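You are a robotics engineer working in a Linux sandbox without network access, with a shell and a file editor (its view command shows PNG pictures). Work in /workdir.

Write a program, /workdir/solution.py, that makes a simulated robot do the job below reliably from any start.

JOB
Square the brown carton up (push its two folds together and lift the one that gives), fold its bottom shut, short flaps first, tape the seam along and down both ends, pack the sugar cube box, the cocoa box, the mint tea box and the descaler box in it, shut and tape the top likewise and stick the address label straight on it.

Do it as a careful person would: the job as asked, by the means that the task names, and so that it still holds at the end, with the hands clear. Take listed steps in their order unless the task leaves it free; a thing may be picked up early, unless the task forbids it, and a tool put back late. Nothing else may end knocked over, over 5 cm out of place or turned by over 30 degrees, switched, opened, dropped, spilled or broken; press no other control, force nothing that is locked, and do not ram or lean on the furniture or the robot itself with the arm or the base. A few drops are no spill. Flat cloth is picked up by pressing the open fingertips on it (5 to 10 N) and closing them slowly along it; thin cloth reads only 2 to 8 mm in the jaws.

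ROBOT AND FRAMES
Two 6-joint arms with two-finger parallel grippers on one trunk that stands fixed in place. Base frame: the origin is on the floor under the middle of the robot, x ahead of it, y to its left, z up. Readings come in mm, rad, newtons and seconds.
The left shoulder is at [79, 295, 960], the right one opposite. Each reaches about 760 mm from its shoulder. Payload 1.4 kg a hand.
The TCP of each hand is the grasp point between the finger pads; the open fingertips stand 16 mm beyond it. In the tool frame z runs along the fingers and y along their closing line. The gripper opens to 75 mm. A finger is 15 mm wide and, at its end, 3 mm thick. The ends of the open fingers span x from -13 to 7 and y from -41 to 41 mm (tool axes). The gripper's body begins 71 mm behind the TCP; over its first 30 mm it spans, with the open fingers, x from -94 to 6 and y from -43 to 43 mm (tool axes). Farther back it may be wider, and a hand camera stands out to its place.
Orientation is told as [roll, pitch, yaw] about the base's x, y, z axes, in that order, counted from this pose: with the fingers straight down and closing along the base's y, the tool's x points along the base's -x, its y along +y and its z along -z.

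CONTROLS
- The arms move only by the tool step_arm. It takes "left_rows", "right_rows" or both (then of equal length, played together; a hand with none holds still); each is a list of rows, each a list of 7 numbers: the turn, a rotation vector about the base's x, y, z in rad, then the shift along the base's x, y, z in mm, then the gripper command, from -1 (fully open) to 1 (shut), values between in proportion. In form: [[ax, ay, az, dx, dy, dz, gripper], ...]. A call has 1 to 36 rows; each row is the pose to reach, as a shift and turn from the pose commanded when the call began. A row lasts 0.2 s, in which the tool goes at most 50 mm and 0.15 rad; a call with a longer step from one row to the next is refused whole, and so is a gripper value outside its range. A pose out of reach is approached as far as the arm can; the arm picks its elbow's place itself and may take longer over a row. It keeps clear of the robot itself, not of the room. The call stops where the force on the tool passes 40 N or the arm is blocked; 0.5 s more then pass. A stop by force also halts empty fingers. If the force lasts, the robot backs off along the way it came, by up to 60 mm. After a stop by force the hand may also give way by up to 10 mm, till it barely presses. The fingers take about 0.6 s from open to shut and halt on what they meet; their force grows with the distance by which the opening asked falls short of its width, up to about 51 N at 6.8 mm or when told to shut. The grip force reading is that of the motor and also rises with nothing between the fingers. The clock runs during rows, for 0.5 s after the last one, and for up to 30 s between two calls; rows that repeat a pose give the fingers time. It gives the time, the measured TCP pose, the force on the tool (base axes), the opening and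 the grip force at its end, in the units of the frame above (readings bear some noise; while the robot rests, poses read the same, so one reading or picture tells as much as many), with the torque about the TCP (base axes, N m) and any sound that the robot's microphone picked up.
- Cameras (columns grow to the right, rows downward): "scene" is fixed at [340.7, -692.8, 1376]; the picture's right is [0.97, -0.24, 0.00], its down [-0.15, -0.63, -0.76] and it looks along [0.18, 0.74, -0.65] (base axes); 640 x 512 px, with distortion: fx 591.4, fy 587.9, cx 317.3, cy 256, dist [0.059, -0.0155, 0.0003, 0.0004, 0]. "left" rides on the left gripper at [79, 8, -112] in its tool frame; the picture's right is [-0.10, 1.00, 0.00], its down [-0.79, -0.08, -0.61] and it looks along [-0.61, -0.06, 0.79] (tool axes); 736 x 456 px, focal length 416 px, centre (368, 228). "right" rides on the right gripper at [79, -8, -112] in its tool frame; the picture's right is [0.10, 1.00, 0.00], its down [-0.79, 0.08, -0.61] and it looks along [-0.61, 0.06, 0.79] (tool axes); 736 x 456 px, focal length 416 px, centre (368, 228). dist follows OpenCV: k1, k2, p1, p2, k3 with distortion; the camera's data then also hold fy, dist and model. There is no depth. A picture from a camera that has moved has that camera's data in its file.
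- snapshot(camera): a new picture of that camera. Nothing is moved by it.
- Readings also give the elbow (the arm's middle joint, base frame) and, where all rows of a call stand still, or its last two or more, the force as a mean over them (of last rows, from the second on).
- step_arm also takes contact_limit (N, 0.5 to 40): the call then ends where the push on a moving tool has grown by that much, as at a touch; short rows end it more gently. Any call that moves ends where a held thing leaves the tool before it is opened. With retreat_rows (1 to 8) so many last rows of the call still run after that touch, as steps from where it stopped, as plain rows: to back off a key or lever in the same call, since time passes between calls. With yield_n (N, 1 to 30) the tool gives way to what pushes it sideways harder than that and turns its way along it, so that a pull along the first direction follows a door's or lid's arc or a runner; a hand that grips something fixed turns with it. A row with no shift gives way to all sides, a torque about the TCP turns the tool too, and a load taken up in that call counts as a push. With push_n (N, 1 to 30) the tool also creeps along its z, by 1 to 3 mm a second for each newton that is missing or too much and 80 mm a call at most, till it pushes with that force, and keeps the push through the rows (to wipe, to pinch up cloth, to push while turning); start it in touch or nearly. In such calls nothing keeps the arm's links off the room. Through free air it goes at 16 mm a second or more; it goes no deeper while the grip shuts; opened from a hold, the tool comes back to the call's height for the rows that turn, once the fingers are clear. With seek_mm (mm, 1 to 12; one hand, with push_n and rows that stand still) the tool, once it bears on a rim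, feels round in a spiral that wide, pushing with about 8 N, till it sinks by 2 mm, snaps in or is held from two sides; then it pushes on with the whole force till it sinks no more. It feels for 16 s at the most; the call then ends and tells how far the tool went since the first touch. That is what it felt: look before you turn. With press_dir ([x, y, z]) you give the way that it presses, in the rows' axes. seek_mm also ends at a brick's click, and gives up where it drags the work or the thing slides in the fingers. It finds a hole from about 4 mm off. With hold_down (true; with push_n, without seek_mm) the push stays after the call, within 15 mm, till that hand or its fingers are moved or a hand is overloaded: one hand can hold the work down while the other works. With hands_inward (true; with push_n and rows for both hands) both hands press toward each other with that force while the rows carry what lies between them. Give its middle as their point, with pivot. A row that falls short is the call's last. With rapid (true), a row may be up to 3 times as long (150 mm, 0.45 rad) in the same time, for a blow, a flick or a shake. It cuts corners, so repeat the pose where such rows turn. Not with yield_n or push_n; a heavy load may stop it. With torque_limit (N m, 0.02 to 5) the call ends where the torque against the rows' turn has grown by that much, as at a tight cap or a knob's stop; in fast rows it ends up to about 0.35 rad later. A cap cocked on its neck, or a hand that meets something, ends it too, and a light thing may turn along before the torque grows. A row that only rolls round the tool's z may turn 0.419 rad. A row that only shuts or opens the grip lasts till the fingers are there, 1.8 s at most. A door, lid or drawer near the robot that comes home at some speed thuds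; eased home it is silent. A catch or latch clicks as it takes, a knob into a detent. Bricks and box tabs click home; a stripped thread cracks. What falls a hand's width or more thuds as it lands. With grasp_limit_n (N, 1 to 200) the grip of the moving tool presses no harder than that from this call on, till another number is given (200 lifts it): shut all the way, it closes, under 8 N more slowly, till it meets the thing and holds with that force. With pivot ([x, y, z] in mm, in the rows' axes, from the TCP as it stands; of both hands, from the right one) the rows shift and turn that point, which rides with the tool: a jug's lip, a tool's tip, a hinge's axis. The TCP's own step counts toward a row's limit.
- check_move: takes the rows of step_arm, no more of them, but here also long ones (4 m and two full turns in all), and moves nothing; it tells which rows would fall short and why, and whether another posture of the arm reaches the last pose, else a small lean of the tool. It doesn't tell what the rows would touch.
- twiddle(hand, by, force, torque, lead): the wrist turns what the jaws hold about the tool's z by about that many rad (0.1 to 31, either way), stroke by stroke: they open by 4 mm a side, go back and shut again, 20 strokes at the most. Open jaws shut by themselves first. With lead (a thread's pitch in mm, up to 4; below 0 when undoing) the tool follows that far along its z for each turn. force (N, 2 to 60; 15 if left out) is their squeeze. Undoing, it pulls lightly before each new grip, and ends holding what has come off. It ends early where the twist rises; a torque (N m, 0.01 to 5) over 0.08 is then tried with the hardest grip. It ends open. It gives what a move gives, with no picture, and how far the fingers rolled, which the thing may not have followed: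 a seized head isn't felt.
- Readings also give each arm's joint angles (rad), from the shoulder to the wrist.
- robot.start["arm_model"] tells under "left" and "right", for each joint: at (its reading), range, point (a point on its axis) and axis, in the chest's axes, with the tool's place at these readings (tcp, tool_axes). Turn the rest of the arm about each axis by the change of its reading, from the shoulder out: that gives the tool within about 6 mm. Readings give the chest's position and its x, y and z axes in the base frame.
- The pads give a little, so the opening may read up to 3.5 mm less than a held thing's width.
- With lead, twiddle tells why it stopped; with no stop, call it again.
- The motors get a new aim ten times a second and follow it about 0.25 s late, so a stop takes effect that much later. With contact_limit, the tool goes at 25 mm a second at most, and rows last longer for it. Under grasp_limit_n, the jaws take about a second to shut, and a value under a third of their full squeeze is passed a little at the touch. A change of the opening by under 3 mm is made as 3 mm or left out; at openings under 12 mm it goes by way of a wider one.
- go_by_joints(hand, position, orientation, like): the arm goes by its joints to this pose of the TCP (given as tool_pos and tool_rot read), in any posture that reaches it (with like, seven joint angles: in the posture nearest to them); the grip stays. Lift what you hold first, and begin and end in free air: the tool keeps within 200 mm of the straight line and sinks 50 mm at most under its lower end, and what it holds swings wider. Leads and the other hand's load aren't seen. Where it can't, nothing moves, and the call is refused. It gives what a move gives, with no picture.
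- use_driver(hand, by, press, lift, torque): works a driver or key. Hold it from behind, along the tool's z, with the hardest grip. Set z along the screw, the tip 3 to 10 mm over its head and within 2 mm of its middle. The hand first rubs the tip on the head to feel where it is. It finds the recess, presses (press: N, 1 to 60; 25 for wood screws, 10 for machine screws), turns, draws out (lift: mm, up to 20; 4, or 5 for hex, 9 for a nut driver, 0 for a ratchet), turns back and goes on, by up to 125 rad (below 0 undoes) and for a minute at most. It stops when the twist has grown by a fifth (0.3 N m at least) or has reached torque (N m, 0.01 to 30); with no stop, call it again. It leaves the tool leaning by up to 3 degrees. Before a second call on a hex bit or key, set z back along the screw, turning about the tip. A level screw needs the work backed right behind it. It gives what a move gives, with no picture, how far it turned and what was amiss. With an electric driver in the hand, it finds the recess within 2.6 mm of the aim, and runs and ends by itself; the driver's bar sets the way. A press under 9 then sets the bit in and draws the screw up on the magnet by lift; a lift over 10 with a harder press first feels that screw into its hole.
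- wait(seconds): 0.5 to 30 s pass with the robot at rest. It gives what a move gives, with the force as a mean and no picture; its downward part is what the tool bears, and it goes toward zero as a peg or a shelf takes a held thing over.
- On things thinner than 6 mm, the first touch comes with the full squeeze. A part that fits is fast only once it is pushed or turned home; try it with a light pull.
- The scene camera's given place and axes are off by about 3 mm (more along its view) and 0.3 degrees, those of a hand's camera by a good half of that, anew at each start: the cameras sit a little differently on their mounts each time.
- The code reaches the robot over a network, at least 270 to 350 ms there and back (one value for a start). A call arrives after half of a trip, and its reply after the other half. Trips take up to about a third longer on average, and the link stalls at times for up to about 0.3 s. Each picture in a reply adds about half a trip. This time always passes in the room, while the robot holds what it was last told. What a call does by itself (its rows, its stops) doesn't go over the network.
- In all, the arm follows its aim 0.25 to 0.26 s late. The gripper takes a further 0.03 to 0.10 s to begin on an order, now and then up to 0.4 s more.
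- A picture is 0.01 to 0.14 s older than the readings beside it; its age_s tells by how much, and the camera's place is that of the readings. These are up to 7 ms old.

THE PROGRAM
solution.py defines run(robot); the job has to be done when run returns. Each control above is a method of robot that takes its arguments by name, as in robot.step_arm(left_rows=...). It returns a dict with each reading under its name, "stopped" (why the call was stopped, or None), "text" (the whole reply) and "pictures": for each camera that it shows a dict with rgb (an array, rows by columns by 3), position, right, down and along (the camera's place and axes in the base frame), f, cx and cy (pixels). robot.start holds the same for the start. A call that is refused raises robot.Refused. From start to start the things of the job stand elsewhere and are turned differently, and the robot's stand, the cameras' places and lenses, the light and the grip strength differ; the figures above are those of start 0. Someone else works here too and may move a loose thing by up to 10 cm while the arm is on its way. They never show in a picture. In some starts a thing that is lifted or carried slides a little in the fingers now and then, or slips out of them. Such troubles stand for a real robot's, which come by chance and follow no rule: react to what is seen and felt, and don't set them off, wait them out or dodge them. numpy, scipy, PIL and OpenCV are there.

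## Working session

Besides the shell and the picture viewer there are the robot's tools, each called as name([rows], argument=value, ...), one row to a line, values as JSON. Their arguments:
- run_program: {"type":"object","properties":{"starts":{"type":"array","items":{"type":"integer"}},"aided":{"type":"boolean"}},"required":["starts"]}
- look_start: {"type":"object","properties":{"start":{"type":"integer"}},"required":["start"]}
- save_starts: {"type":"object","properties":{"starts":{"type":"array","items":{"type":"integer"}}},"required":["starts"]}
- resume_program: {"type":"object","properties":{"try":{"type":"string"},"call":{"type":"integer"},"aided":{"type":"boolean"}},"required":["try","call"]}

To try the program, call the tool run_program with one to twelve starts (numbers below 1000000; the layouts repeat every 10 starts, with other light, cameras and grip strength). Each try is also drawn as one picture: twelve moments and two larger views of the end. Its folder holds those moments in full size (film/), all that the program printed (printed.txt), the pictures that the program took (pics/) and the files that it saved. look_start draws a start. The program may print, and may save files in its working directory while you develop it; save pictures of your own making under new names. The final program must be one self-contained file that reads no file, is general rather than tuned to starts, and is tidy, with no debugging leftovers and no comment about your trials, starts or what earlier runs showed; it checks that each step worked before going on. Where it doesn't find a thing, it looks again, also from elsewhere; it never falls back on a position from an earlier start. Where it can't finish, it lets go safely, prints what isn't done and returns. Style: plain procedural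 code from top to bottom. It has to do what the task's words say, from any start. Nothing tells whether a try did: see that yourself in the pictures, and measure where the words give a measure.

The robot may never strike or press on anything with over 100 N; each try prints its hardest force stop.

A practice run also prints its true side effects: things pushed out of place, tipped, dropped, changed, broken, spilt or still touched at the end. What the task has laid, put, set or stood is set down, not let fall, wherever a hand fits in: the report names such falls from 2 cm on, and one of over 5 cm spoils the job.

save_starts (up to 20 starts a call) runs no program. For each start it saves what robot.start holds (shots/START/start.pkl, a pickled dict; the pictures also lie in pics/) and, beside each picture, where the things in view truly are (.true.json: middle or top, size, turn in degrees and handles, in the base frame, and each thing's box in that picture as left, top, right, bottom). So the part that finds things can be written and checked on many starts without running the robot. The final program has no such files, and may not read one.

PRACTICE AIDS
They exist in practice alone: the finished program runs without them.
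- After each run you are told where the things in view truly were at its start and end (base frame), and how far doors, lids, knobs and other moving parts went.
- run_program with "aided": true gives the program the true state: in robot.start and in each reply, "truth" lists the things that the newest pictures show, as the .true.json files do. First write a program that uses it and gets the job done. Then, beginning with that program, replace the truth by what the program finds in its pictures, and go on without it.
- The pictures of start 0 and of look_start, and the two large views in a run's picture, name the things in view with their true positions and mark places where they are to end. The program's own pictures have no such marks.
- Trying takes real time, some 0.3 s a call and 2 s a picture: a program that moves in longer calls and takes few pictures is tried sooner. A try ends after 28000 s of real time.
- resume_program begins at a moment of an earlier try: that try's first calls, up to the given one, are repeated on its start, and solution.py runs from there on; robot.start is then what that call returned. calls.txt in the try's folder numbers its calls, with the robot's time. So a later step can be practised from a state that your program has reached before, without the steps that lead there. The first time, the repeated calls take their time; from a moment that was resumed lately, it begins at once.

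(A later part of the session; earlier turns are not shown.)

View /workdir/tmp/m.png

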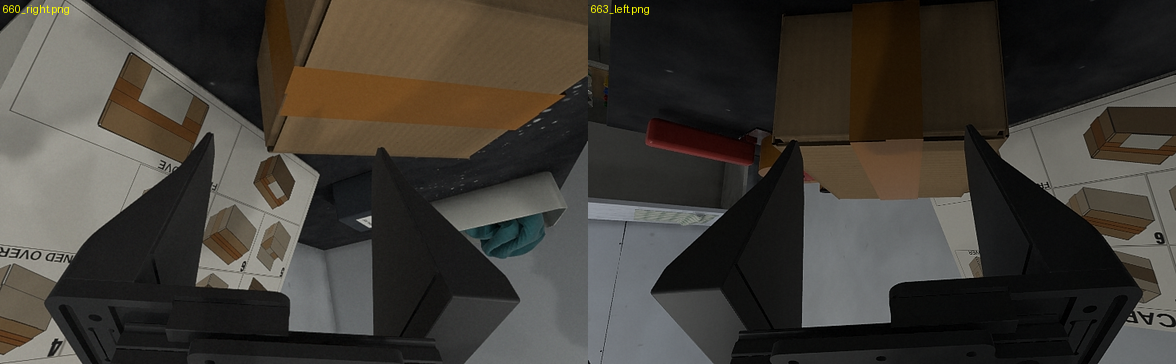

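```bash
cd /workdir && grep -h "heard" runs/067_start2/dbg.txt runs/075_start2/dbg.txt | sed 's/ e=.*\[.heard/ heard/' | cut -c1-150; grep -A3 -B3 "^#512" runs/075_start2/dbg.txt | cut -c1-150;  grep -A8 -B2 "^#536" runs/075_start2/dbg.txt | cut -c1-150
```

```text
#229 t=522.0 R [ 627.1 -163.  1104.9] heard: rip, rip']
#232 t=526.2 R [ 606.1 -146.3 1126. ] heard: rip']
#233 t=531.1 R [ 536.4 -102.  1128. ] heard: rip, rip']
#234 t=534.5 L [445.6 -46.8 973.9] heard: rip']
#236 t=546.8 R [ 399.1   -5.7 1109.1] heard: rip, rip']
#237 t=552.2 R [ 311.1   53.3 1069.7] heard: rip, rip, rip']
#245 t=571.8 R [ 288.    71.3 1005.7] heard: rip, rip, rip']
#247 t=576.6 R [ 316.8   50.7 1040.8] heard: snap']
#512 t=1219.4 R [ 608.  -206.6  991.7] heard: rip, snap, rip']
#513 t=1222.8 R [ 608.  -206.5 1032. ] heard: snap, rip, rip']
#516 t=1226.7 R [ 599.3 -194.  1054.3] heard: rip']
#517 t=1231.8 R [ 532.7 -130.9 1055.3] heard: rip, rip']
#518 t=1235.2 L [454.2 -59.1 901.2] heard: rip']
#520 t=1247.3 R [ 411.9   -4.9 1035. ] heard: rip, rip']
#521 t=1252.3 R [340.2  63.1 995.5] heard: rip, rip, rip']
#530 t=1269.3 R [320.7  84.7 986.3] heard: rip']
#536 t=1280.2 R [318.2  88.3 929.9] heard: rip, rip, rip, snap, rip']
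#539 t=1287.3 R [356.8  48.8 976.8] heard: snap']
hold [-1.1 49.3 44.8]
   TRUE held mid [ 498.  -103.8  802.2] u [ 70.2 -71.3   0. ] w [  0.1   0.1 100. ] skew 89 flaps [90. 90. 90. 90. 90. 90. 90. 90.] 11 0.6
   settled 2 ('right', array([-0.8, -0.2, -0.1]))
#512 t=1219.4 R [ 608.  -206.6  991.7] e=[ 19.7 -24.1  24.4] r=[ -4.3 -10.1  -4.8] F=[ 4.1 -3.8 -2. ] w=21.9/54.0; ['heard: rip, snap, rip']
touch roller [  -0.1 -118.7   -0.7] None
#513 t=1222.8 R [ 608.  -206.5 1032. ] e=[ 18.7 -23.9  18.5] r=[-4.5 -9.4 -4.7] F=[ 2.7 -3.3 -6.5] w=21.9/53.8; ['heard: snap, rip, rip']
up roller [  -1.7 -117.9   39.8] None
corner 50 26 roller [ -2.  118.   53.9] None
corner 54 30 roller [ -5.2 123.5  36.2] None
#536 t=1280.2 R [318.2  88.3 929.9] e=[-15.4  20.9  11.2] r=[5.  0.9 5.4] F=[-2.4  3.2 -1.1] w=21.9/53.9; ['heard: rip, rip, rip, snap, rip']
down roller [  1.7 120.3  -2.1] None
#539 t=1287.3 R [356.8  48.8 976.8] e=[-11.1  13.9   6.2] r=[3.6 1.  3.6] F=[-0.2  5.2 -5.5] w=21.9/54.1; ['heard: snap']
#540 t=1289.0 R [355.5  49.7 977.3] e=[ 41.2 -43.1  12.9] r=[ 6.   4.8 -0.3] F=[-0.9  0.2 -3. ] w=21.9/54.4; ['right hand out of reach, approached as 
#541 t=1292.2 L [ 513.6 -104.4  881. ] e=[ -1.9   1.6 -10.8] r=[0.6 1.3 0. ] F=[-2.5  0.6 -2.2] w=0.0/40.7; 
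travel left 0 lack 0
   TRUE taped mid [ 498.  -103.7  802.2] u [ 70.1 -71.3  -0. ] w [  0.  -0. 100.] skew 89 flaps [90. 90. 90. 90. 90. 90. 90. 90.] 11 0.5
```

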